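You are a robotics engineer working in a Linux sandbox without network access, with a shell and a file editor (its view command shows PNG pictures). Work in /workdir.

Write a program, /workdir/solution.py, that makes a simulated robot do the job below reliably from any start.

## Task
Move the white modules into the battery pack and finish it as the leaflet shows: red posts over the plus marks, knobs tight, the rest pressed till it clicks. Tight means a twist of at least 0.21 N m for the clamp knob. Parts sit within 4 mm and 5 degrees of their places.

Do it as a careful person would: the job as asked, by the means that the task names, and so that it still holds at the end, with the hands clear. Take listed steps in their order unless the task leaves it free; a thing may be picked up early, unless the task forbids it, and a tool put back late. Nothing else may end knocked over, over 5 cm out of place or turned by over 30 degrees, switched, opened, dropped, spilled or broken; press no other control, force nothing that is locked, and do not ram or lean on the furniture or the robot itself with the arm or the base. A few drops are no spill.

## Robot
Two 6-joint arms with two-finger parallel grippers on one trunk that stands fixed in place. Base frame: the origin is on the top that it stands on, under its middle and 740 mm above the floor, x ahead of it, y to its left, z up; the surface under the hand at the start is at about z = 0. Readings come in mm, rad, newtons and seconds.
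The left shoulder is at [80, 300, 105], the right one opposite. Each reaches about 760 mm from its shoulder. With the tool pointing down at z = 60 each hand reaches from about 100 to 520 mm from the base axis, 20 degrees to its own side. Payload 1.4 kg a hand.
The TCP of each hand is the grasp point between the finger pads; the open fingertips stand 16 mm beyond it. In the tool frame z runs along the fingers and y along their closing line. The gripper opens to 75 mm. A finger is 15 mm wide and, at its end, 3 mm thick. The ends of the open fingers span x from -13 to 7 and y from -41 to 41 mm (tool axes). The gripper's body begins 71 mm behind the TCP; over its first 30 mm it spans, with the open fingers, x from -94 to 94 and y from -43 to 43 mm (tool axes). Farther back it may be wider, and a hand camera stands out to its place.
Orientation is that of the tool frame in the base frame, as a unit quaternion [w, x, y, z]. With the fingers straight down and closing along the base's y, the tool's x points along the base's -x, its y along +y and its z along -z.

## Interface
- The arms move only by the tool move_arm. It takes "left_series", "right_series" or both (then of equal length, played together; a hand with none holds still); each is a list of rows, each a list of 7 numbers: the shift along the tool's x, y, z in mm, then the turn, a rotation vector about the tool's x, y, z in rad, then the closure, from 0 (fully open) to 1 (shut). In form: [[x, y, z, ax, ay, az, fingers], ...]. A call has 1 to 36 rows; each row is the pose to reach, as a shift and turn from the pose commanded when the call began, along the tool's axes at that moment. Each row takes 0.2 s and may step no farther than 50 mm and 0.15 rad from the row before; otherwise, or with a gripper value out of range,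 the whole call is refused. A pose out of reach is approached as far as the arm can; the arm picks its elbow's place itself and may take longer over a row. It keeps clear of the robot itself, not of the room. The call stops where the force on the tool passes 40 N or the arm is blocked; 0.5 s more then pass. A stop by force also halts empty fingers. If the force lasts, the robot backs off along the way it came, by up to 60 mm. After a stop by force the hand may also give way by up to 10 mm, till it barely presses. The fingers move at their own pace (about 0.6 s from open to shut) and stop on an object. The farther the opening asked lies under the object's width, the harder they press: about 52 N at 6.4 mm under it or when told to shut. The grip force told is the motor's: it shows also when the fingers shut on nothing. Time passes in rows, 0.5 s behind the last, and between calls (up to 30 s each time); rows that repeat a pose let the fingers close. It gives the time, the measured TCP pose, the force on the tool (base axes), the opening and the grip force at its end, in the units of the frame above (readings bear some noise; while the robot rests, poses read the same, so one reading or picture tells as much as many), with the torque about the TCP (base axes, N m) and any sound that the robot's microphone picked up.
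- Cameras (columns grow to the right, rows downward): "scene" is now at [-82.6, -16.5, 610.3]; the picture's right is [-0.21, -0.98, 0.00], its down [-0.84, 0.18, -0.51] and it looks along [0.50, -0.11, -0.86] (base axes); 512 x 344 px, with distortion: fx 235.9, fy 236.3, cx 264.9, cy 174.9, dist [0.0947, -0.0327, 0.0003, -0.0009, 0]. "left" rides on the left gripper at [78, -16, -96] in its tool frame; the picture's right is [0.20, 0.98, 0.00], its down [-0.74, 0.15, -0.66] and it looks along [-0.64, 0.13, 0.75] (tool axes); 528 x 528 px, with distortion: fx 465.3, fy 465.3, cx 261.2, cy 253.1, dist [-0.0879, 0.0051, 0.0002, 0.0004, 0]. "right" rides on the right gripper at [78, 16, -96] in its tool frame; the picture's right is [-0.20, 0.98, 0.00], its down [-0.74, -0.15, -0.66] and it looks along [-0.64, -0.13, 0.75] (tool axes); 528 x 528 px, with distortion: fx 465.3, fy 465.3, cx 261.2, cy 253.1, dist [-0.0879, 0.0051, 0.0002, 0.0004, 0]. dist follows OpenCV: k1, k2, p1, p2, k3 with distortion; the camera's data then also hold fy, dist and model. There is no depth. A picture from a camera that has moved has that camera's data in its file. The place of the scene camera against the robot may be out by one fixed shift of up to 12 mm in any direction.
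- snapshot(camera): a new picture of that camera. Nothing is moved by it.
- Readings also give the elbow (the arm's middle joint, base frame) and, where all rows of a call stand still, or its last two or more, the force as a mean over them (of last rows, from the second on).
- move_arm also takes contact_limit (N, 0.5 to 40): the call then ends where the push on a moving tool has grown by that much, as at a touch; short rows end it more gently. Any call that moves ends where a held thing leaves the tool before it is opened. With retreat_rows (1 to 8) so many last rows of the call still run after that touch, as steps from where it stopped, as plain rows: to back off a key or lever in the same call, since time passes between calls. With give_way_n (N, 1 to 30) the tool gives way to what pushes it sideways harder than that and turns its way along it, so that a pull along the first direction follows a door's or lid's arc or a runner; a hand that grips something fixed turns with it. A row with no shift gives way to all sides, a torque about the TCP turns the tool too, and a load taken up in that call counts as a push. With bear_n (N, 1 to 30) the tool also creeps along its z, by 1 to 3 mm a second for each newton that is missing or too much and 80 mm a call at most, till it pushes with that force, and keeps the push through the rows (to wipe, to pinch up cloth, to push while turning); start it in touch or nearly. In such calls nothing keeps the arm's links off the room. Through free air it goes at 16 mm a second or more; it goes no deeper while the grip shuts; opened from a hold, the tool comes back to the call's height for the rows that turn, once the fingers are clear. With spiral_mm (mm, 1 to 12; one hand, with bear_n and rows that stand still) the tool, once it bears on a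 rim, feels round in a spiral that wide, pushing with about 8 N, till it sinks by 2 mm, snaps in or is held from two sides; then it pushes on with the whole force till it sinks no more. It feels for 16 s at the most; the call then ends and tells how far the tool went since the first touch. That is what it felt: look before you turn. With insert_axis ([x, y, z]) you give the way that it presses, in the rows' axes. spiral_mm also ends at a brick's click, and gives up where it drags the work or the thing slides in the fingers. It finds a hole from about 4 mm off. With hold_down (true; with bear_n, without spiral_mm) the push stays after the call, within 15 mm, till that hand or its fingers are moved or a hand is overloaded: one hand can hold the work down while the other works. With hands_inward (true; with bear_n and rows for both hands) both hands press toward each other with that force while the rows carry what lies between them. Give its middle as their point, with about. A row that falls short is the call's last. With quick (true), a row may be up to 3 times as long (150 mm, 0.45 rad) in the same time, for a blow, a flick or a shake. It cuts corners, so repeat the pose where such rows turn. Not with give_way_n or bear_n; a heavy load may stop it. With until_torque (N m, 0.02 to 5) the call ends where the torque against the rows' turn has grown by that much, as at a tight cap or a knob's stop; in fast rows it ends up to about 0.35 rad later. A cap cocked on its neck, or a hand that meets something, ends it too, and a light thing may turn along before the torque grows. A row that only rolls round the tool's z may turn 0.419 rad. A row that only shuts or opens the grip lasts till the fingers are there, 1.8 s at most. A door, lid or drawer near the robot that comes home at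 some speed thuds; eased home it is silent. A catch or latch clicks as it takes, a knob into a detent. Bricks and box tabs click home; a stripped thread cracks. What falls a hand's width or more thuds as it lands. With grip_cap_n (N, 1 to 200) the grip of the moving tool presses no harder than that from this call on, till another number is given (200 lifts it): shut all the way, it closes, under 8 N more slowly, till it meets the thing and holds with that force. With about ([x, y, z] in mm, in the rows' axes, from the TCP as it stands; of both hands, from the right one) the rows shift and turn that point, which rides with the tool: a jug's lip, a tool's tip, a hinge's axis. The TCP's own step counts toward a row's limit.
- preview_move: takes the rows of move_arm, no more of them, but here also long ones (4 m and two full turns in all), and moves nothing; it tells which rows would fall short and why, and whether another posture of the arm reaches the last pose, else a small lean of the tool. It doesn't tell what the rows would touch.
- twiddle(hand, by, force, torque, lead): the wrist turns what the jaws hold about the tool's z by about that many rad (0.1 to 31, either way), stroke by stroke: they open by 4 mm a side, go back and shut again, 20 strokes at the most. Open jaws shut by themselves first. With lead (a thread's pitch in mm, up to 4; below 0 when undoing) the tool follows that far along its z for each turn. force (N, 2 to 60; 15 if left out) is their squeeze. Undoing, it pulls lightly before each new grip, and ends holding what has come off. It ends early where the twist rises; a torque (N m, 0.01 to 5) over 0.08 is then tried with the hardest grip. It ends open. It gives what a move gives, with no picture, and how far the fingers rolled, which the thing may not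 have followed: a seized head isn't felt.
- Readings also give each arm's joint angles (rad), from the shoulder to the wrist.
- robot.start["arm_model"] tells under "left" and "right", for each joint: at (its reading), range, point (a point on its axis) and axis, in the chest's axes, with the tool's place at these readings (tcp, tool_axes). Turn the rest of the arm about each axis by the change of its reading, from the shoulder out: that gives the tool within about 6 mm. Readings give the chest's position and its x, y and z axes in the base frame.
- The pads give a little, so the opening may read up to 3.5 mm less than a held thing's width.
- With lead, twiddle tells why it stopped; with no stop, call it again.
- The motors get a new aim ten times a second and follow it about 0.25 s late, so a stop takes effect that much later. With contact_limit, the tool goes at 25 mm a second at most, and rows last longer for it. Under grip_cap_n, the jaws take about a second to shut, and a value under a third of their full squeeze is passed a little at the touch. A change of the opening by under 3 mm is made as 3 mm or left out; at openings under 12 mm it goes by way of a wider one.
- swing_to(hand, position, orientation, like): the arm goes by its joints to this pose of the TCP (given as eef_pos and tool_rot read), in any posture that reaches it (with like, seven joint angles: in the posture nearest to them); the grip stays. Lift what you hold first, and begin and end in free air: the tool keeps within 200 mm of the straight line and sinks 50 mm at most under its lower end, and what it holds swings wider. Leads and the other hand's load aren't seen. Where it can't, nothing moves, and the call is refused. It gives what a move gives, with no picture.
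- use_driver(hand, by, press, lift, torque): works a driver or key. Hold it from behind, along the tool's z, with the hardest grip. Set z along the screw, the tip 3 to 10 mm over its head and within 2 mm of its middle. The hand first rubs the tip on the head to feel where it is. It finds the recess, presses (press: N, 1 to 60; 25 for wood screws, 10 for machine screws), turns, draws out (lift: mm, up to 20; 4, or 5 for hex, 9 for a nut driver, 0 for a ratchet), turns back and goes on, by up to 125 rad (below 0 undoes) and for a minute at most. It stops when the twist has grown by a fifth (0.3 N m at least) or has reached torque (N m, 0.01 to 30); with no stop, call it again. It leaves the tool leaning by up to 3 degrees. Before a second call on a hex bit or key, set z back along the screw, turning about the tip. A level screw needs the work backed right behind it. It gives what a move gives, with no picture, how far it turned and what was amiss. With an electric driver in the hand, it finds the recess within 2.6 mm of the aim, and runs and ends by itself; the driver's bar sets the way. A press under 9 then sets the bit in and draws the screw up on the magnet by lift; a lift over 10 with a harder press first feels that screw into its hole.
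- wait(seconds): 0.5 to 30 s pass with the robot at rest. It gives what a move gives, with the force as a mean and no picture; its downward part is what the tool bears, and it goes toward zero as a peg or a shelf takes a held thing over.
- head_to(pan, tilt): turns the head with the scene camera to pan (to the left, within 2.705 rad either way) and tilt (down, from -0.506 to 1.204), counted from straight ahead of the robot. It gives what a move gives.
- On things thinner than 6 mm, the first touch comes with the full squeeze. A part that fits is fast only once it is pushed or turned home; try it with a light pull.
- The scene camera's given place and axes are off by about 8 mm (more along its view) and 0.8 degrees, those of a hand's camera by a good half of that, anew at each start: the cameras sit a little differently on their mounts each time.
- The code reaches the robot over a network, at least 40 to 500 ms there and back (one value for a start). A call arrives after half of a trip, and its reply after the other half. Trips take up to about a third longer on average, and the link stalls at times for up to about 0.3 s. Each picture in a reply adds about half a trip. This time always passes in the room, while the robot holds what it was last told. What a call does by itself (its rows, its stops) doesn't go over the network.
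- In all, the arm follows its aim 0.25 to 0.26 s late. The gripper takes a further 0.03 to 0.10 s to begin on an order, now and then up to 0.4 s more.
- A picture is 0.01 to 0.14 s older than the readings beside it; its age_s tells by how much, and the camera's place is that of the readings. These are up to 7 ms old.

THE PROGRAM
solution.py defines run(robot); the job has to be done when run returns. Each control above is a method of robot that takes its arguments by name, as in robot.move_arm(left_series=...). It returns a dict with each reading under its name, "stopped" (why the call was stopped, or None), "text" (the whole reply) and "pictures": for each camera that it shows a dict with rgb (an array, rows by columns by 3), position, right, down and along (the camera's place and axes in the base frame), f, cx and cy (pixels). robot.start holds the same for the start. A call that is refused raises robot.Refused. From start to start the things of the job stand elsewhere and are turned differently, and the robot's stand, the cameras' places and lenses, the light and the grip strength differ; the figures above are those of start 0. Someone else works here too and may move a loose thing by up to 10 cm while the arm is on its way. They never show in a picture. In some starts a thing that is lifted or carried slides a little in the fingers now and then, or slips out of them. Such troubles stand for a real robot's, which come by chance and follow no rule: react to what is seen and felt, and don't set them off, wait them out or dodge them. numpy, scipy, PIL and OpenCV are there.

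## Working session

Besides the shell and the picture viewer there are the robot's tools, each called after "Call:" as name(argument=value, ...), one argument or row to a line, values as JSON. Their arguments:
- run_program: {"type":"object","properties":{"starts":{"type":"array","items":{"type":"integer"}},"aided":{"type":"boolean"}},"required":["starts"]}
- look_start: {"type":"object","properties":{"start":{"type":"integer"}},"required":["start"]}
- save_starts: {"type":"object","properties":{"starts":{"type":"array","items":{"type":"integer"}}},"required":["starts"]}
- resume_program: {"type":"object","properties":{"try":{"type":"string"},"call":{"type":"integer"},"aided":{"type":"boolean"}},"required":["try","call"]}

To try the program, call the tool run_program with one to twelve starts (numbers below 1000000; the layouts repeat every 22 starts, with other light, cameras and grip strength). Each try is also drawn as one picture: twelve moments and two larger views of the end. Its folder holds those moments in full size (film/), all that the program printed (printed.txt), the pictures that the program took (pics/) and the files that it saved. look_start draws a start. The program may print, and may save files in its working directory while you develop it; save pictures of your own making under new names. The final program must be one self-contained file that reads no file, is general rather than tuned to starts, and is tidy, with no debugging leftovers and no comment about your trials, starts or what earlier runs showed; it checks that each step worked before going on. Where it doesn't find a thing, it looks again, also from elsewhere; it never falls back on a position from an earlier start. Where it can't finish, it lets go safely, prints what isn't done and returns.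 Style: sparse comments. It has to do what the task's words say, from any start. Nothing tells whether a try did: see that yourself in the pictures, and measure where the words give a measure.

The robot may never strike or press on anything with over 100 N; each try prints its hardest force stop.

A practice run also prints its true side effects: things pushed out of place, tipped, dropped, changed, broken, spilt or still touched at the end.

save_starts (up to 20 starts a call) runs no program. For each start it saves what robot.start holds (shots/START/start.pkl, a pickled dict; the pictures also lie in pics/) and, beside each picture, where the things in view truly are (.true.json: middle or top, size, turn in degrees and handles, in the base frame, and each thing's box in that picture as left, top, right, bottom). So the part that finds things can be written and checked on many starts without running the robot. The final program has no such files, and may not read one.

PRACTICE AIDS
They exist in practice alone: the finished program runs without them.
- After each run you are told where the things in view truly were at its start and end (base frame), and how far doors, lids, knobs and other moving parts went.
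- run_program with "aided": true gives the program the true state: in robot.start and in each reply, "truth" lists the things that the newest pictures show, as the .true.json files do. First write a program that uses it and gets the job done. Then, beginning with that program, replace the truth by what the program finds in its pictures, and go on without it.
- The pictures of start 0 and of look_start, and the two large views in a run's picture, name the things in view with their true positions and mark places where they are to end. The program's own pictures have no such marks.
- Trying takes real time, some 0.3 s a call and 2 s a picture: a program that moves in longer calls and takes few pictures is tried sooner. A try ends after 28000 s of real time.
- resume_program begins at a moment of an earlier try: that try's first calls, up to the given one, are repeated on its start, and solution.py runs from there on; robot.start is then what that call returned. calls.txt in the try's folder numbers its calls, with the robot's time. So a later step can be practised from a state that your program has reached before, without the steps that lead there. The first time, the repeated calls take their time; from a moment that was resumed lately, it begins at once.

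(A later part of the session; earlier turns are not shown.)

```bash
cd /workdir && cat src/h_plan.py
```

```text
# Planning: room for the arm, paths, and the grasps and stopovers that bring a part to its place.

ROOMY, HEADROOM, LEAST_MARGIN = 15.0, 88.0, 0.04
TUCKS = [(-0.12, 1.82, 1.1, 0), (-0.1, 1.65, 1.23, 0), (-0.2, 1.55, 1.3, 0), (-0.35, 1.55, 1.25, 0)]


class Stop:
    """A place for a part; mouth is the height over it at which the part meets the rim of what takes it."""

    def __init__(self, where, turn=0.0, mouth=0.0, base=None, seat=None, cost=0.0):
        self.where, self.turn, self.mouth, self.base, self.seat, self.cost = where, turn, mouth, base, seat, cost

    def pose(self, rise=0.0):
        return shifted(self.where() @ flat(0, 0, self.turn), (0, 0, rise))


Route = collections.namedtuple("Route", "cost hand grasp stop tools")


def berth(hand, q, gaps):
    """How far hand and wrist, at these readings, stay outside the room that the robot keeps clear about itself."""
    frames, column = chain(hand, q), arm_foot(hand) * (1, -1, 1)
    tools, shoulder = frames[-1], frames[1]
    fingers = np.vstack([FINGER_BALLS * (1, s, 1, 1) for s in BOTH])
    balls = np.vstack([fingers, HAND_BALLS * (1, SIDE[hand], 1, 1)])
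    P = np.einsum("nij,kj->nki", tools[:, :3, :3], balls[:, :3]) + tools[:, None, :3, 3]
    P[:, :len(fingers)] += np.sign(fingers[:, 1:2]) * (np.reshape(gaps, (-1, 1)) / 2 * tools[:, :3, 1])[:, None]
    least = np.min([np.linalg.norm(F[:, :2, 3] - column[:2], axis=1) for F in frames[3:5]], axis=0) - PARKED_RADIUS - WRIST_RADIUS
    block = (frames[3] @ (*WRIST_BLOCK[:3], 1))[:, None, :3]
    for points, radii, rods in ((P, balls[:, 3], [MAST, *FIXED_RODS, (column + 80 * Z, column + 370 * Z, PARKED_RADIUS)]),
                                ((P - shoulder[:, None, :3, 3]) @ shoulder[:, :3, :3], balls[:, 3], SHOULDER_RODS),
                                (block, WRIST_BLOCK[3], [MAST])):
        for a, b, radius in rods:
            along = np.subtract(b, a)
            off = points - a - np.clip((points - a) @ along / (along @ along), 0, 1)[..., None] * along
            least = np.minimum(least, (np.linalg.norm(off, axis=-1) - radii).min(1) - radius)
    return least


def turns_of(kind):
    return np.arange(0, 2 * math.pi - 0.01, kind.period if kind.period > 1 else math.pi / 6)


class Planner:
    def __init__(self, world, ground):
        self.world, self.ground = world, ground
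        self.failures = []

    def margin(self, hand, T):
        return self.world.rough_joints(hand, T)[1]

    def easiest(self, hand, tools):
        """The first of these poses that is well within reach and clear of the robot, or else the best of them."""
        q, margins = self.world.rough_joints(hand, np.array(tools))
        return tools[np.minimum(np.minimum(margins / 0.12, (berth(hand, q, self.world.arms[hand].gap) - 4) / 12), 1).argmax()]

    def obstacles(self, hand=None, without=None):
        found = [(t.shape, t.T) for t in self.world.things if not t.hand and t is not without] + [(TRUNK, np.eye(4))]
        for other in HANDS if hand else ():
            if other != hand:
                arm = self.world.arms[other]
                frames = self.world.links(other, arm.q)
                found += [(LINKS[0], frames[0])] + list(zip(BERTHS, frames))[1:]
                found += [(arm.held.shape, self.world.where(arm.held))] if arm.held else []
        return found

    @staticmethod
    def room_for(shape, T, obstacles, most=ROOMY):
        return min([most] + [gap_between(shape, T, other, at, most) for other, at in obstacles])

    @staticmethod
    def hand_parts(T, gap, held):
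        return [(fingers_shape(round(gap)), T, 0), (CASING, T, 2)] + ([(held.shape, T @ held.T, 0)] if held else [])

    def lowest(self, T, gap, held):
        return min(apply(at, shape.hull)[:, 2].min() - extra for shape, at, extra in self.hand_parts(T, gap, held))

    def room(self, hand, T, gap, obstacles, held=None, most=ROOMY):
        """The least distance of arm, hand and load from the table and the obstacles; the bulkier parts need more."""
        q = self.world.rough_joints(hand, T)[0]
        frames = self.world.links(hand, q)
        least = min(most, self.lowest(T, gap, held), berth(hand, q[None], gap)[0] - 3)
        for shape, at, extra in self.hand_parts(T, gap, held):
            least = self.room_for(shape, at, obstacles, least + 2.5 * extra) - 2.5 * extra
        if held:
            least = self.room_for(held.shape, T @ held.T, list(zip(LINKS, frames))[:2], least)
        for shape, at in list(zip(LINKS, frames))[2:]:
            least = min(least, apply(at, shape.hull)[:, 2].min() - 8, self.room_for(shape, at, obstacles, least + 8) - 8)
        return least

    def opening(self, hand, T, width, obstacles):
        """The gap to open to at a grasp, and the room that is then left on the fingers' tighter side."""
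        best = (-np.inf, FULL_GAP)
        for gap in np.minimum(width + np.array([20, 14, 10, 7]), FULL_GAP):
            fingers, inside = fingers_shape(round(gap)), (gap - width) / 2
            if inside > best[0]:
                above = apply(T, fingers.hull)[:, 2].min() + 4
                best = max(best, (min(self.room_for(fingers, T, obstacles, 8), above, inside), float(gap)))
        return best[1], min(best[0], self.room(hand, T, best[1], obstacles, most=8))

    def clear_rise(self, thing, T):
        obstacles = self.obstacles(without=thing)
        rises = (h for h in range(20, 120, 8) if self.room_for(thing.shape, shifted(T, (0, 0, h)), obstacles) > 7)
        return next(rises, 120)

    def raised(self, hand, q, height):
        """A posture with the tool at that height: straight up as far as that goes, then by the shoulder."""
        T = fk(hand, q)
        for z in np.arange(T[2, 3] + 10, height + 5, 10):
            higher, margin = ik(hand, shifted(T, (0, 0, z - T[2, 3])))
            if margin < 0.08:
                break
            q = higher
        while fk(hand, q)[2, 3] < height - 6 and q[1] > -1.2:
            q = q - (0, 0.02, 0, 0, 0, 0)
        return q

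    def detours(self, hand, start, goal):
        """Postures to go by, the plainest first."""
        low = max(fk(hand, q)[2, 3] for q in (start, goal))
        yield []
        ups = [[self.raised(hand, q, low + h) for q in (start, goal)] for h in (0, 25, 55, 90, 140, 200)]
        yield from ups[:4]
        for up, tuck in zip(ups[1:], TUCKS):
            tucked = [np.array([q[0], *tuck, q[5]]) for q in (start, goal)]
            yield from ([up[0], *between, up[1]] for between in ([np.mean(tucked, 0)], tucked[:1], tucked[1:], tucked))
        yield from ups[4:] + [tucked]
        rng = self.world.rng
        for _ in range(150):
            ends = [((start, goal), *ups)[k][side] for side, k in enumerate(rng.integers(0, 4, 2))]
            between = np.clip(ends + rng.normal(size=(2, 6)) * (0.5, 0.3, 0.4, 0.4, 0.3, 0.6), Q_LOW + 0.45, Q_HIGH - 0.1)
            yield [ends[0], *between[rng.random(2) < 0.65], ends[1]]

    def path(self, hand, goal):
        """Rows of joint readings from here to the readings goal: high enough for what may have been moved, low with a load."""
        arm, obstacles = self.world.arms[hand], self.obstacles(hand)

        def survey(q):
            T = self.world.arm_pose(hand, q, arm.way)
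            return self.room(hand, T, arm.gap, obstacles, arm.held), self.lowest(T, arm.gap, arm.held), T[:3, 3]

        rooms, heights, ends = map(np.array, zip(survey(arm.q), survey(goal)))
        best = (np.inf, None)
        for count, between in enumerate(self.detours(hand, arm.q, goal)):
            rows, lack = rows_through(hand, [arm.q, *between, goal]), 0.0
            for q in rows[:-1]:
                room, height, at = survey(q)
                far = np.linalg.norm(ends - at, axis=1)
                lack = max(lack, min(ROOMY - 1, *(rooms - 2 + 0.2 * far)) - room, 0.2 * (min(HEADROOM, *(heights - 6 + 0.6 * far)) - height))
                lack = max(lack, 0.06 * (height - max(160, *heights)) * bool(arm.held))
                lack = lack if room > min(7, *(rooms - 2 + 0.05 * far)) else np.inf
                if lack >= best[0]:
                    break
            best = min(best, (lack, rows), key=lambda option: option[0])
            if best[0] <= 0.2 * max(count - 16, 0):
                return best[1]
        raise NoWay(f"no free way for the {hand} arm")

    def spots(self, thing, most):
        """Free places on the table, the roomiest first."""
        size = np.sort(thing.shape.high - thing.shape.low)[1] / 2
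        room = self.ground.room(self.obstacles(without=thing))
        cells = self.ground.points
        usable = (room > size + 14) & (cells[..., 0] > 70) & (cells[..., 0] < 540) & (np.abs(cells[..., 1]) < 560)
        merit = np.where(usable, np.minimum(room - size, 70) - 0.12 * np.abs(cells[..., 1]), -np.inf)
        found = []
        while len(found) < most and np.isfinite(merit.max()):
            found.append(cells[np.unravel_index(merit.argmax(), merit.shape)])
            merit[np.linalg.norm(cells - found[-1], axis=-1) < 65] = -np.inf
        return found

    def table_stops(self, thing):
        """Places on the table, with the part lying as it is laid out or, less safely, standing on its foot or otherwise."""
        rests = thing.kind.rests
        ways = [(rests[0], 0.0)] + [(rests[-1], 1.5 if thing.kind is PLUG else 2.5)] * (len(rests) > 1) + [(T, 2.0) for T in thing.kind.falls * thing.fallen]
        return [Stop(lambda T=flat(*spot[:2], yaw) @ rest: T, cost=cost) for spot in self.spots(thing, 32 if len(ways) < 3 else 16) for rest, cost in ways
                for yaw in np.arange(12) * math.pi / 6]

    def costs(self, tools, grasps, rises, margins):
        """For each pose of a part, hand and grasp: how awkward it is, by the arm's limits, the tool's lean and what has failed."""
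        lean, slack = np.arccos(np.clip(-tools[..., 2, 2], -1, 1)), margins <= LEAST_MARGIN
        lowest = np.minimum((tools[..., 2, :3] @ CASING.hull.T).min(-1) - 3, (tools[..., 2, :3] @ fingers_shape(40).hull.T).min(-1))
        base = np.where((lean < 1.12 + 0.06 * slack) & (lowest + tools[..., 2, 3] > 0.5), 1.5 * lean ** 2 + [g.cost for g in grasps], np.inf)
        above = tools.copy()
        above[..., 2, 3] += np.array(rises)[:, None]
        gaps, costs = np.broadcast_to([g.span + 10 for g in grasps], lean.shape), []
        for hand in HANDS:
            q, margin = self.world.rough_joints(hand, tools)
            margin = np.minimum(margin, self.margin(hand, above) + 0.02)
            cost = np.where(margin > margins, base + 30 * np.maximum(0.3 - margin, 0) ** 2 + 60 * np.maximum(0.085 - margin, 0), np.inf)
            near = np.isfinite(cost) & (tools[..., 0, 3] < 380)
            if near.any():
                clear = berth(hand, q[near], gaps[near])
                cost[near] += np.where(clear > 4, np.maximum(22 - clear, 0) ** 2 / 90, np.inf)
            for T in (T for by, T in self.failures if by == hand):
                turn = np.arccos(np.clip((np.sum(tools[..., :3, :3] * T[:3, :3], axis=(-1, -2)) - 1) / 2, -1, 1))
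                cost += 2.5 * np.exp(-turn / 0.3 - np.sum((tools[..., :3, 3] - T[:3, 3]) ** 2, axis=-1) / 50 ** 2)
            costs.append(cost)
        return np.stack(costs, 1)

    def possible(self, thing, grasps):
        """Yields hand and grasp wherever there is reach and room to take a part as it lies, the handiest first."""
        tools = np.array([thing.T @ g.entry for g in grasps]).reshape(1, -1, 4, 4)
        cost, obstacles = self.costs(tools, grasps, [12], LEAST_MARGIN)[0], self.obstacles(without=thing)
        for k in np.argsort(cost, axis=None)[:min(np.isfinite(cost).sum(), 400)]:
            hand, grasp = HANDS[k // len(grasps)], grasps[k % len(grasps)]
            if self.opening(hand, thing.T @ grasp.entry, grasp.span, obstacles)[1] > 0.8:
                yield hand, grasp

    def makeshifts(self, thing, most=30):
        """Grasps off the middle or askew by which a part that lies badly can be taken at all."""
        grasps = [Grasp(g.T, g.width, g.cost + 1 + (skew / 0.2) ** 2, skew, thing.T[2, :3])
                  for g in thing.kind.grasps + thing.kind.makeshifts + thing.kind.rightings * thing.fallen for skew in fan(0.42, 0.14)]
        return [grasp for _, grasp in itertools.islice(self.possible(thing, grasps), most)]

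    def drag(self, thing):
        """Hand, grasp and shift by which a part that is out of reach can be drawn nearer, by its far edge or a handle."""
        if min(np.linalg.norm(thing.T[:3, 3] - arm_foot(hand)) for hand in HANDS) < 400:
            return None
        up, obstacles = thing.T[2, :3], self.obstacles(without=thing)
        grasps = [Grasp(shifted(g.T, -up * abs(tilt) * g.width / 7), g.width, g.cost + (tilt / 0.25) ** 2, tilt, np.cross(g.T[:3, 1], up), 12)
                  for g in thing.kind.makeshifts if g.T[:3, 2] @ up < -0.75 for tilt in fan(0.6, 0.1)] + thing.kind.handles
        spare = min(10, self.room_for(thing.shape, thing.T, obstacles))
        for hand, grasp in self.possible(thing, grasps):
            T, inward = thing.T @ grasp.entry, unit((arm_foot(hand) - thing.T[:3, 3]) * (1, 1, 0))
            shifts = [np.zeros(3)]
            for turn in (0, 0.4, -0.4, 0.8, -0.8):
                for shift in np.arange(10, 121, 10)[:, None] * (rz(turn) @ inward):
                    if (self.room_for(thing.shape, shifted(thing.T, shift), obstacles) < spare
                            or self.margin(hand, shifted(T, shift)) < LEAST_MARGIN
                            or self.room(hand, shifted(T, shift), grasp.span + 7, obstacles) < 0.8):
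                        break
                    shifts.append(shift)
            shift = max(shifts, key=inward.dot)
            if shift @ inward > 25:
                return hand, grasp, shift
        return None

    def route(self, thing, goals, stopovers=()):
        """The cheapest way to one of the goals, if any: hand, grasp and stop of its first leg, and the tools' poses on all of it."""
        best = self.search(thing, goals, [])
        if best is None or best.cost > 4:
            stopovers = list(stopovers) + self.table_stops(thing)
            best = self.search(thing, goals, stopovers)
            if not thing.hand and (best is None or best.cost > 6):
                best = self.search(thing, goals, stopovers, self.makeshifts(thing)) or best
        return best

    def search(self, thing, goals, stopovers, makeshifts=()):
        grasps = thing.kind.grasps + thing.kind.rightings * thing.fallen
        plain, ends = len(grasps), slice(1, 1 + len(goals))
        grasps += [Grasp(inv(thing.T), thing.width)] if thing.hand else makeshifts
        stops = [None] + goals + stopovers
        poses = [self.world.where(thing)] + [stop.pose() for stop in stops[1:]]
        tools = np.array(poses)[:, None] @ np.array([g.T for g in grasps])
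        tools[0] = poses[0] @ np.array([g.entry for g in grasps])
        rises = [12] + [self.clear_rise(thing, goals[0].pose())] * len(goals) + [25 + stop.mouth for stop in stopovers]
        margins = np.full(tools.shape[:2], 0.085)
        margins[0] = margins[:, plain:] = LEAST_MARGIN
        puts = self.costs(tools, grasps, rises, margins)
        if thing.kind is KNOB:
            for k, hand in enumerate(HANDS):
                puts[ends, k] += 25 * (1 + tools[ends, :, 2, 2]).clip(0) ** 0.5 + (ik(hand, tools[ends])[0][..., 5] + 1.6).clip(0)
        picks = puts.copy()
        if thing.kind in (MONITOR, PLUG) and goals[0].seat:
            puts[ends] += 15 * (1 + tools[ends, None, :, 2, 2])
        picks[1:, :, plain:] = np.inf
        puts[1:] += np.array([stop.cost for stop in stops[1:]])[:, None, None]
        if thing.hand:
            puts[ends, :, -1] += 5 * thing.setbacks ** 2
            picks[0] = np.inf
            picks[0, HANDS.index(thing.hand), -1] = 0
        else:
            puts[[bool(stop and stop.base) for stop in stops], :, plain:] = np.inf
        picks, puts = picks.reshape(len(stops), -1), puts.reshape(len(stops), -1)
        obstacles, checked = self.obstacles(without=thing), {(0, picks[0].argmin())} if thing.hand else set()
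        for _ in range(900):
            total, legs = cheapest(picks, puts, len(goals))
            if not np.isfinite(total):
                return None
            touched = {(node, label) for start, label, stop in legs for node in (start, stop)}
            if checked.issuperset(touched):
                _, label, stop = legs[0]
                ahead = [(HANDS[label // len(grasps)], tools[node, label % len(grasps)]) for node, label in touched if node]
                return Route(total, HANDS[label // len(grasps)], grasps[label % len(grasps)], stops[stop], ahead)
            for node, label in touched - checked:
                checked.add((node, label))
                hand, k = HANDS[label // len(grasps)], label % len(grasps)
                room = self.opening(hand, tools[node, k], grasps[k].width if node else grasps[k].span, obstacles)[1]
                more = 0.15 * max(6 - room, 0) if room > (-0.5 if thing.hand and k == plain else 0.8) else np.inf
                if node > len(goals) and not stops[node].base:
                    more += 2 * (room < 3)
                    if self.room_for(thing.shape, poses[node], obstacles) < 12:
                        puts[node] = np.inf
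                picks[node, label] += more
                puts[node, label] += more
        return None

    def view_pose(self, hand, target, distance, aside=0.0):
        """A free pose of the tool from which its camera sees a point, from about that far and that far round."""
        other = next(name for name in HANDS if name != hand)
        screens = [(TRUNK, np.eye(4)), (CASING, self.world.tool(other))] + list(zip(LINKS, chain(other, self.world.arms[other].q)))
        arm, mount, obstacles = self.world.arms[hand], self.world.mount(hand), self.obstacles(hand)
        bearing = math.atan2(*(target - arm_foot(hand))[1::-1])
        eye, sight = mount[:3, 3], mount[:3, :3] @ unit((0, -0.2, 1))
        grid = np.meshgrid(fan(3.0, 0.3), fan(0.75, 0.15), fan(0.6, 0.3), (0.7, 0.85, 1, 1.2, 1.5))
        turn, lean, tilt, farther = (values.ravel() for values in grid)
        tools = np.tile(np.eye(4), (len(turn), 1, 1))
        tools[:, :3, :3] = Rotation.from_euler("ZYX", np.column_stack([bearing + turn, math.pi - lean, tilt])).as_matrix()
        tools[:, :3, 3] = target - np.einsum("nij,nj->ni", tools[:, :3, :3], eye + sight * distance * farther[:, None])
        q, margins = self.world.rough_joints(hand, tools)
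        costs = np.abs(turn - aside) + 1.5 * np.abs(lean + 0.3) + 3 * np.abs(farther - 1) + 2 * np.abs(tilt)
        usable = np.flatnonzero((margins > 0.1) & (q[:, 0] * SIDE[hand] > -1.75) & (tools[:, 2, 3] > HEADROOM + 30))
        for k in usable[np.argsort(costs[usable])][:300]:
            line = np.linspace(apply(tools[k], eye), target, 20)[:-1]
            own = list(zip(LINKS, chain(hand, q[k])))[:2]
            if all(shape.distance(apply(inv(at), line), 15) > 8 for shape, at in screens + own) and \
                    self.room(hand, tools[k], arm.gap, obstacles, arm.held, 30) > 25:
                return tools[k]
        return None


def cheapest(picks, puts, goals, stopover=3.0):
    """The cheapest chain of at most four legs from node 0 to one of the next nodes: its cost and (start, label, stop) of each."""
    labels = np.arange(picks.shape[1])
    to = puts[1:1 + goals].argmin(0) + 1
    values, steps = [puts[to, labels]], [(to, None)]
    for _ in range(3 * (len(picks) > 1 + goals)):
        onward = picks + values[-1]
        onward[:1 + goals] = np.inf
        through = puts + onward.min(1)[:, None] + stopover
        to = through.argmin(0)
        values.append(through[to, labels])
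        steps.append((to, onward.argmin(1)))
    totals = picks[0] + np.array(values)
    depth, label = np.unravel_index(totals.argmin(), totals.shape)
    legs, start = [], 0
    for to, following in steps[depth::-1]:
        legs.append((start, label, to[label]))
        start, label = to[label], None if following is None else following[to[label]]
    return float(totals.min()), legs


def rows_through(hand, postures):
    """Joint readings, row by row, along straight lines between postures, slowing down at each."""
    rows = []
    for a, b in zip(postures, postures[1:]):
        poses = [fk(hand, a + s * (b - a)) for s in np.linspace(0, 1, 6)]
        length = sum(max(np.linalg.norm(B[:3, 3] - A[:3, 3]) / 36, angle_between(A, B) / 0.11) for A, B in zip(poses, poses[1:]))
        count = math.ceil(length) + 3
        speed = np.minimum(np.minimum(np.arange(count) + 1, count - np.arange(count) - 0.5), 3)
        rows += [a + s * (b - a) for s in np.cumsum(speed) / speed.sum()] if length > 0.01 else []
    return rows or [postures[-1]]
```

```bash
cd /workdir && cat src/i_cell.py src/j_job.py
```

```text
# Both arms and the cameras together: getting about, and finding what is on the table.

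PARKED = np.array([1.35, -0.05, 1.0, 1.3, 0.0, 0.0])


class Cell:
    def __init__(self, robot):
        self.robot, self.world = robot, World()
        self.arms = {hand: Arm(robot, self.world, hand) for hand in HANDS}
        self.arms["left"].other, self.arms["right"].other = self.arms["right"], self.arms["left"]
        self.eyes = Eyes(robot, self.world)
        self.planner = Planner(self.world, self.eyes.ground)
        self.parked, self.started, self.surveyed = set(), False, False

    @property
    def chassis(self):
        return self.world.all(CHASSIS)[0]

    def go(self, hand, q):
        self.arms[hand].follow(self.planner.path(hand, q))

    def park(self, hand):
        if hand not in self.parked:
            self.go(hand, PARKED * (SIDE[hand], 1, 1, 1, 1, 1))
            self.parked.add(hand)

    def take_up(self, hand):
        """Makes a hand the working one, with the other out of its way."""
        self.park(self.arms[hand].other.hand)
        self.parked.discard(hand)
        return self.arms[hand]

    def travel(self, hand, T):
        self.go(hand, self.take_up(hand).joints_for(T))

    def nearer_hand(self, point):
        return "left" if point[1] > 0 else "right"

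    def bring_camera(self, point, distance=330.0, aside=0.0, hands=HANDS):
        """Sets a hand's camera where it sees a point; gives that hand, or None where there is no such view."""
        for hand in sorted(hands, key=lambda hand: hand != self.nearer_hand(point)):
            if np.linalg.norm(point - arm_foot(hand)) < 900:
                self.take_up(hand)
                T = self.planner.view_pose(hand, point, distance, aside)
                with contextlib.suppress(NoWay):
                    if T is not None:
                        self.travel(hand, T)
                        return hand
        return None

    def look_at(self, point, distance=330.0, aside=0.0, hands=HANDS):
        hand = self.bring_camera(point, distance, aside, hands)
        return self.eyes.look(hand) if hand else []

    def scan(self, pans=(0.0, 0.6, -0.6), tilt=1.0):
        for hand in HANDS:
            self.park(hand)
        fitted = []
        for pan in pans:
            self.robot.head_to(pan=pan, tilt=tilt)
            fitted += self.eyes.look("scene")
        return fitted

    def lift_clear(self):
        """Raises both hands from where they start, straight up."""
        for hand, arm in self.arms.items():
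            if hand not in self.parked:
                arm.follow(rows_through(hand, [arm.posture.q, self.planner.raised(hand, arm.posture.q, 240)]))

    def calibrate(self, hand):
        middle = apply(self.chassis.T, (0, -24, 10))
        toward = unit((arm_foot(hand) - middle) * (1, 1, 0)) * max(np.linalg.norm(arm_foot(hand) - middle) - 520, 0)
        for distance, aside in ((400, 0), (300, 0.9), (300, -0.9)):
            self.look_at(middle + toward, distance, aside, [hand])

    def search(self, kinds, patient=True, looks=30):
        """Follows up leads and looks over the table that nothing accounts for, till none of these kinds is missing."""
        eyes, ground = self.eyes, self.eyes.ground
        fresh = np.min([np.linalg.norm(ground.points - arm_foot(hand), axis=-1) for hand in HANDS], axis=0) < 740
        for leaflet in self.world.all(LEAFLET):
            x, y, _ = np.moveaxis(apply(inv(leaflet.T), ground.points), -1, 0)
            fresh &= (np.abs(x) > 235 + 0.4 * y) | (y < -15)
        lost = [eyes.last_seen.pop(kind) for kind in kinds if kind in eyes.last_seen]
        for count in range(looks if patient else 9 * len(lost)):
            wanted = set(kinds) & set(eyes.missing())
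            if not wanted:
                break
            if count == 12:
                eyes.lost |= wanted
                self.scan()
            eyes.leads = [(kind, T, score) for kind, T, score in eyes.leads if eyes.lacks(kind) and eyes.is_vacant(kind, T)]
            leads = [3 * score * ground.near(apply(T, kind.shape.middle), 25) for kind, T, score in eyes.leads if kind in wanted]
            worth = np.max([0.6 * ground.unexplained(self.planner.obstacles()) + 0.01 * ground.outline] + leads, axis=0)
            worth = worth + sum(1.5 * ground.near(point, 130) * ground.outline for point in lost)
            place = ground.points[np.unravel_index((worth * fresh).argmax(), worth.shape)]
            fresh = fresh * (1 - 0.75 * ground.near(place, 80))
            self.look_at(place, 330, (0, 0.8, -0.8)[count % 3])
            dbg('search', [k.name for k in wanted], place) #dbg

    def regain(self, things):
        """Looks for things that may have been moved together, ever farther from where they were."""
        hands = [hand for hand, arm in self.world.arms.items() if not arm.held]
        for shift in (3, 12, 45):
            self.world.shake(things, shift)
            pan = math.atan2(things[0].T[1, 3], things[0].T[0, 3] + 80)
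            if things[0] in self.scan([pan]) + self.look_at(things[0].T[:3, 3], hands=hands):
                return
        raise Missing(f"the {things[0]} is not where it was")

    def survey(self):
        for hand in HANDS if not self.started else ():
            self.world.fit(hand, self.eyes.view_of(hand, self.robot.start["pictures"][hand]), None, least=0.45)
        self.started = True
        self.lift_clear()
        self.scan()
        if not self.world.all(CHASSIS):
            self.scan((0.3, -0.3), 0.85)
            self.search([CHASSIS])
        if not self.world.all(CHASSIS):
            raise Missing("the chassis was not found")
        for hand in HANDS:
            self.calibrate(hand)
        for hand in HANDS:
            self.park(hand)
        self.eyes.drop_guesses()
        self.scan()
        dbg('leaflet', [t.T[:3, 3] for t in self.world.all(LEAFLET)]) #dbg
        self.search(KINDS, looks=12)
        self.surveyed = True


# Picking a part up and setting it down.

SLIDES = (spread((0.3, 0.1, 0.3), (0.2, 0.6, 0.2)), spread((4, 0.5, 4), (1, 6, 1)), spread((8, 1, 8), (2, 20, 2)))
SEATED = spread((0.4, 0.4, 0.3), (0.3, 0.3, 0.3))
TRIES = ((0, 0), (0, 0), (0, 0), (2, 0), (-2, 0), (0, 0), (0, 2), (0, -2), (4, 0), (-4, 0))
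FINGERTIPS = np.array([(0, -20, 10), (0, 20, 10)])


def key_points(kind):
    """Points on a part's foot that have to meet their places."""
    reach = {FRAME: (STUD, 0), LINK: (BAY / 2, 0), MODULE: (25, 58), SPACER: (0, 47), MONITOR: (20, 0), PLUG: (15, 0)}.get(kind, (0, 0))
    return np.array([(s * reach[0], s * reach[1], 0) for s in BOTH])


def heading(T):
    return yaw_of(T @ pose(R=ry(math.pi)))


def top_of(thing):
    return apply(thing.T, thing.shape.hull)[:, 2].max()


class Handler(Cell):
    def __init__(self, robot):
        super().__init__(robot)
        self.attempt = None

    @property
    def held(self):
        return next((thing for thing in self.world.things if thing.hand), None)

    def backed_off(self, hand, T, rise):
        """A pose that much higher, backed along the tool as far as the arm's reach allows."""
        back = -T[:3, 2] / max(-T[2, 2], 0.7)
        return self.planner.easiest(hand, [shifted(T, rise * (s * back + (1 - s) * Z)) for s in (1, 0.5, 0, 1.5)])

    def lift(self, hand, rise):
        arm = self.arms[hand]
        if self.planner.margin(hand, shifted(arm.tool, (0, 0, rise))) > 0.02:
            arm.move(shifted(arm.tool, (0, 0, rise)), 10, touching=True)
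        else:
            arm.follow(rows_through(hand, [arm.posture.q, self.planner.raised(hand, arm.posture.q, arm.reading[2, 3] + rise + 6)]),
                       touching=True)

    def sees(self, hand, thing, view):
        """Whether a thing shows about where it is thought to be; it may have tipped or not have gone all the way in."""
        self.eyes.look(hand, view)
        doubt = spread((4, 4, 2), (6, 6, 4) if thing.kind in (MONITOR, PLUG) or thing.dropped and thing.loose else (1.5, 1.5, 4))
        was = thing.T #dbg
        seen = thing in self.world.things and \
            self.world.best_fit(hand, view, thing, (0 * doubt, doubt), -thing.T[:3, :3] @ thing.shape.middle)
        if seen and thing.kind is FRAME:
            self.eyes.find_ends(hand, view, thing)
        if not seen or self.world.last_merit < 0.4 or angle_between(was, thing.T) > 3 * DEG or np.linalg.norm((was - thing.T)[:3, 3]) > 2.5: dbg('sees', seen, seen and '%.2f' % self.world.last_merit, mmdeg(difference(thing.T, was))) #dbg
        return seen

    def see_target(self, hand, thing, sd, surely=True):
        self.world.loosen(thing.at, sd)
        view = self.eyes.take(hand)
        if self.sees(hand, thing, view):
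            self.mind_way_up(hand, view, thing)
        elif surely or thing not in self.world.things or self.eyes.shown(hand, view, thing)[0] > 0.4:
            self.eyes.lose(thing)
            raise Trouble(f"the {thing} is not where it was")

    def mind_way_up(self, hand, view, thing):
        if self.eyes.is_upended(hand, view, thing):
            raise Slip(f"the {thing} is the other way up")

    def see_load(self, thing, others=()):
        """Fits the held thing, which may have slid, and the things that it is to meet; gives those of them that fit."""
        hand, helper = thing.hand, self.arms[thing.hand].other.hand
        if not self.arms[hand].holds(thing.width):
            raise Slip(f"the {thing} has slipped")
        view = self.eyes.take(hand)
        was = thing.T #dbg
        seen = self.world.best_fit(hand, view, thing, SLIDES, thing.T[:3, 3])
        if self.world.last_merit < 0.4 or np.linalg.norm(apply(thing.T, thing.shape.middle) - apply(was, thing.shape.middle)) > 2.5 or angle_between(was, thing.T) > 3 * DEG: dbg('load %.2f' % self.world.last_merit, mmdeg(difference(thing.T, was))) #dbg
        fitted = self.eyes.track(hand, view, others)
        if seen:
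            self.mind_way_up(hand, view, thing)
        if helper not in self.parked:
            was = inv(self.chassis.T) @ self.world.where(thing) #dbg
            view = self.eyes.take(helper)
            self.eyes.track(helper, view, others)
            seen |= self.world.best_fit(helper, view, thing, (SLIDES[0] * (not seen), *SLIDES[1:]), thing.T[:3, 3])
            if thing.kind is FRAME:
                self.eyes.find_ends(helper, view, thing)
            dbg('helper %.2f' % self.world.last_merit, mmdeg(difference(inv(self.chassis.T) @ self.world.where(thing), was))) #dbg
        thing.unseen = 0 if seen else thing.unseen + 1
        return fitted

    def bring_helper(self, thing):
        """Sets the other hand's camera where it sees the held thing from another side."""
        helper = self.arms[thing.hand].other.hand
        points = apply(self.world.where(thing), key_points(thing.kind))
        target = min(points, key=lambda point: np.linalg.norm(point - arm_foot(helper)))
        across = math.atan2(*self.world.tool(thing.hand)[1::-1, 1]) - math.atan2(*(target - arm_foot(helper))[1::-1])
        T = self.planner.view_pose(helper, target, 230, wrap(across, math.pi))
        if T is not None:
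            self.parked.discard(helper)
            with contextlib.suppress(NoWay):
                self.go(helper, self.arms[helper].joints_for(T))

    def take_hold(self, thing, hand, grasp):
        arm = self.take_up(hand)

        def tool_at(rise=0.0):
            return self.backed_off(hand, thing.T @ grasp.entry, rise)

        self.attempt = (hand, tool_at())
        gap = self.planner.opening(hand, tool_at(), grasp.span, self.planner.obstacles(without=thing))[0]
        dbg('pick', thing, hand, 'lean %.0f gap %.0f' % (math.acos(-tool_at()[2, 2]) / DEG, gap), thing.T[:3, 3], '' if grasp in thing.kind.grasps else 'MAKESHIFT %s %.0f' % (apply(grasp.T, (0, 0, 10)), angle_between(grasp.T, grasp.entry) / DEG)) #dbg
        depth = top_of(thing) - apply(tool_at(), (0, 0, 16))[2]
        arm.closure = 1 - gap / FULL_GAP
        self.travel(hand, tool_at(depth + 35))
        self.see_target(hand, thing, spread((2, 2, 0), (0, 0, 2)), surely=False)
        arm.move(tool_at(depth + 6))
        self.see_target(hand, thing, spread((0.5, 0.5, 0), (0, 0, 0.5)))
        arm.settle(tool_at(depth + 6), FINGERTIPS, 0.3 * (gap - grasp.span), 3)
        arm.move(tool_at(), 10)
        self.eyes.track(hand, self.eyes.take(hand), [thing])
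        if arm.miss(tool_at(), FINGERTIPS) > 7 or not arm.settle(tool_at(), FINGERTIPS, 1.3, 3) < 4:
            raise Trouble(f"the fingers do not get round the {thing}")
        off = mmdeg(difference(inv(tool_at()) @ arm.tool, np.eye(4))) #dbg
        arm.grip(0)
        dbg('at grasp', off, 'gap', arm.posture.gap, grasp.width) #dbg

    def draw_nearer(self, thing, hand, grasp, shift):
        arm = self.arms[hand]
        self.take_hold(thing, hand, grasp)
        before = arm.tool
        arm.move(shifted(before, shift), 8, touching=True)
        arm.grip(min(grasp.span + 14, FULL_GAP))
        thing.T = shifted(thing.T, (arm.tool - before)[:3, 3] * (1, 1, 0))
        arm.move(shifted(arm.tool, 55 * -arm.tool[:3, 2]), 10, touching=True)
        self.see_target(hand, thing, spread((12, 12, 0), (0, 0, 12)))

    def pick(self, thing, hand, grasp):
        arm, world, rise = self.arms[hand], self.world, self.planner.clear_rise(thing, thing.T)
        self.take_hold(thing, hand, grasp)
        if not arm.holds(grasp.width):
            world.loosen(thing.at, spread((4, 4, 0), (0, 0, 6)))
            raise Trouble(f"the {thing} was missed")
        world.attach(thing, hand, grasp)
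        if grasp not in thing.kind.grasps:
            world.loosen(thing.at, spread((2, 0.5, 2), (3, 4, 3)), thing.T[:3, 3])
            thing.setbacks, rise = 1, rise + 15
        self.lift(hand, rise)
        self.see_load(thing)

    def height_over(self, thing, stop):
        return apply(inv(stop.pose()) @ self.world.where(thing), key_points(thing.kind))[:, 2].max()

    def enter(self, thing, stop, has_entered):
        """Lowers the held thing onto a stop, looking and aiming anew till it has gone in."""
        hand, world = thing.hand, self.world
        arm = self.take_up(hand)
        beside = [stop.base] + [t for t in world.things if stop.seat and t.kind.mass and not t.loose] if stop.base else []

        def tool_at(rise):
            return stop.pose(rise) @ inv(thing.T)

        def hover():
            self.travel(hand, tool_at(self.planner.clear_rise(thing, stop.pose()) + 8))
            return self.see_load(thing, beside)

        def mind_hold():
            room = self.planner.opening(hand, tool_at(0), thing.width, self.planner.obstacles())[1]
            if room < -2 or self.planner.margin(hand, tool_at(0)) < 0.01:
                raise Trouble(f"the {thing} has shifted in the fingers")
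            if stop.base and thing.unseen > 2:
                raise Trouble(f"the {thing} does not hang as it should")

        def off(): #dbg
            return mmdeg(difference(inv(stop.pose()) @ world.where(thing), np.eye(4))) #dbg
        dbg('put', thing, stop.seat and stop.seat.local[:3, 3], 'lean %.0f' % (math.acos(-tool_at(0)[2, 2]) / DEG), stop.pose()[:3, 3]) #dbg
        self.attempt = (hand, tool_at(0))
        world.shake(beside, 0.7)
        if not hover() and beside:
            dbg('BASE NOT SEEN') #dbg
            self.regain(beside)
            hover()
        if thing.kind is FRAME:
            self.bring_helper(thing)
            self.see_load(thing, beside)
            arm.move(tool_at(self.height_over(thing, stop)), 10)
        arm.push_at = apply(thing.T, thing.shape.middle)
        for attempt, (ahead, aside) in enumerate(TRIES):
            mind_hold()
            aim = rz(heading(arm.tool)) @ (ahead, aside, 0) * (0.7 if thing.kind is FRAME else 1)
            arm.move(shifted(tool_at(stop.mouth + 5), aim), 10)
            if attempt == (0 if stop.cost or thing.kind is PLUG and stop.base or thing.unseen else 1):
                self.bring_helper(thing)
            self.see_load(thing, beside)
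            mind_hold()
            if stop.base:
                arm.settle(shifted(tool_at(stop.mouth + 3), aim), apply(thing.T, key_points(thing.kind)), 0.8)
            over = off() #dbg
            arm.sounds.clear()
            arm.move(shifted(tool_at(-1), aim), 6, push=3)
            dbg('over', over, 'down', off(), arm.sounds) #dbg
            if has_entered():
                return
        raise Trouble(f"the {thing} does not go in")

    def put(self, thing, stop):
        self.enter(thing, stop, lambda: not stop.base or self.height_over(thing, stop) < min(stop.mouth - 3, 8))
        self.let_go(thing, stop)
        if thing.unseen:
            self.eyes.lose(thing)

    def let_go(self, thing, stop):
        hand, world = thing.hand, self.world
        arm = self.take_up(hand)
        gap = self.planner.opening(hand, arm.tool, thing.width, self.planner.obstacles())[0]
        if stop.seat:
            world.detach(thing, stop.pose(), SEATED, world.place(stop.base))
            thing.loose = False
        elif stop.base:
            world.detach(thing, stop.pose(), 2 * SEATED, world.place(stop.base))
        else:
            off = difference(world.where(thing), stop.pose()) * (1, 1, 0, 0, 0, 1)
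            world.detach(thing, nudged(stop.pose(), off), spread((2, 2, 0.3), (0.5, 0.5, 2)), world.place(thing))
        arm.relax()
        arm.grip(gap)
        if arm.posture.gap < gap - 4:
            dbg('OPENING BLOCKED', gap, arm.posture.gap) #dbg
            arm.grip(max(arm.posture.gap - 3, thing.width + 3))
        arm.move(self.backed_off(hand, arm.tool, top_of(thing) - apply(arm.tool, (0, 0, 16))[2] + 25), 10)

    def recover(self):
        """After a mishap: finds out what the hands still hold, and lifts them clear."""
        for hand, arm in self.arms.items():
            thing = arm.posture.held
            if hand in self.parked:
                continue
            if thing and not arm.holds(thing.width):
                self.world.detach(thing, self.world.where(thing), SEATED, None)
                self.eyes.lose(thing)
            with contextlib.suppress(Trouble):
                if arm.push:
                    arm.relax()
                if arm.closure == 1 and not arm.posture.held:
                    arm.grip(arm.posture.gap + 12)
                load = arm.posture.held
                lowest = apply(self.world.where(load), load.shape.hull)[:, 2].min() if load else arm.tool[2, 3] - 16
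                if lowest < 115:
                    self.lift(hand, 125 - lowest)
```

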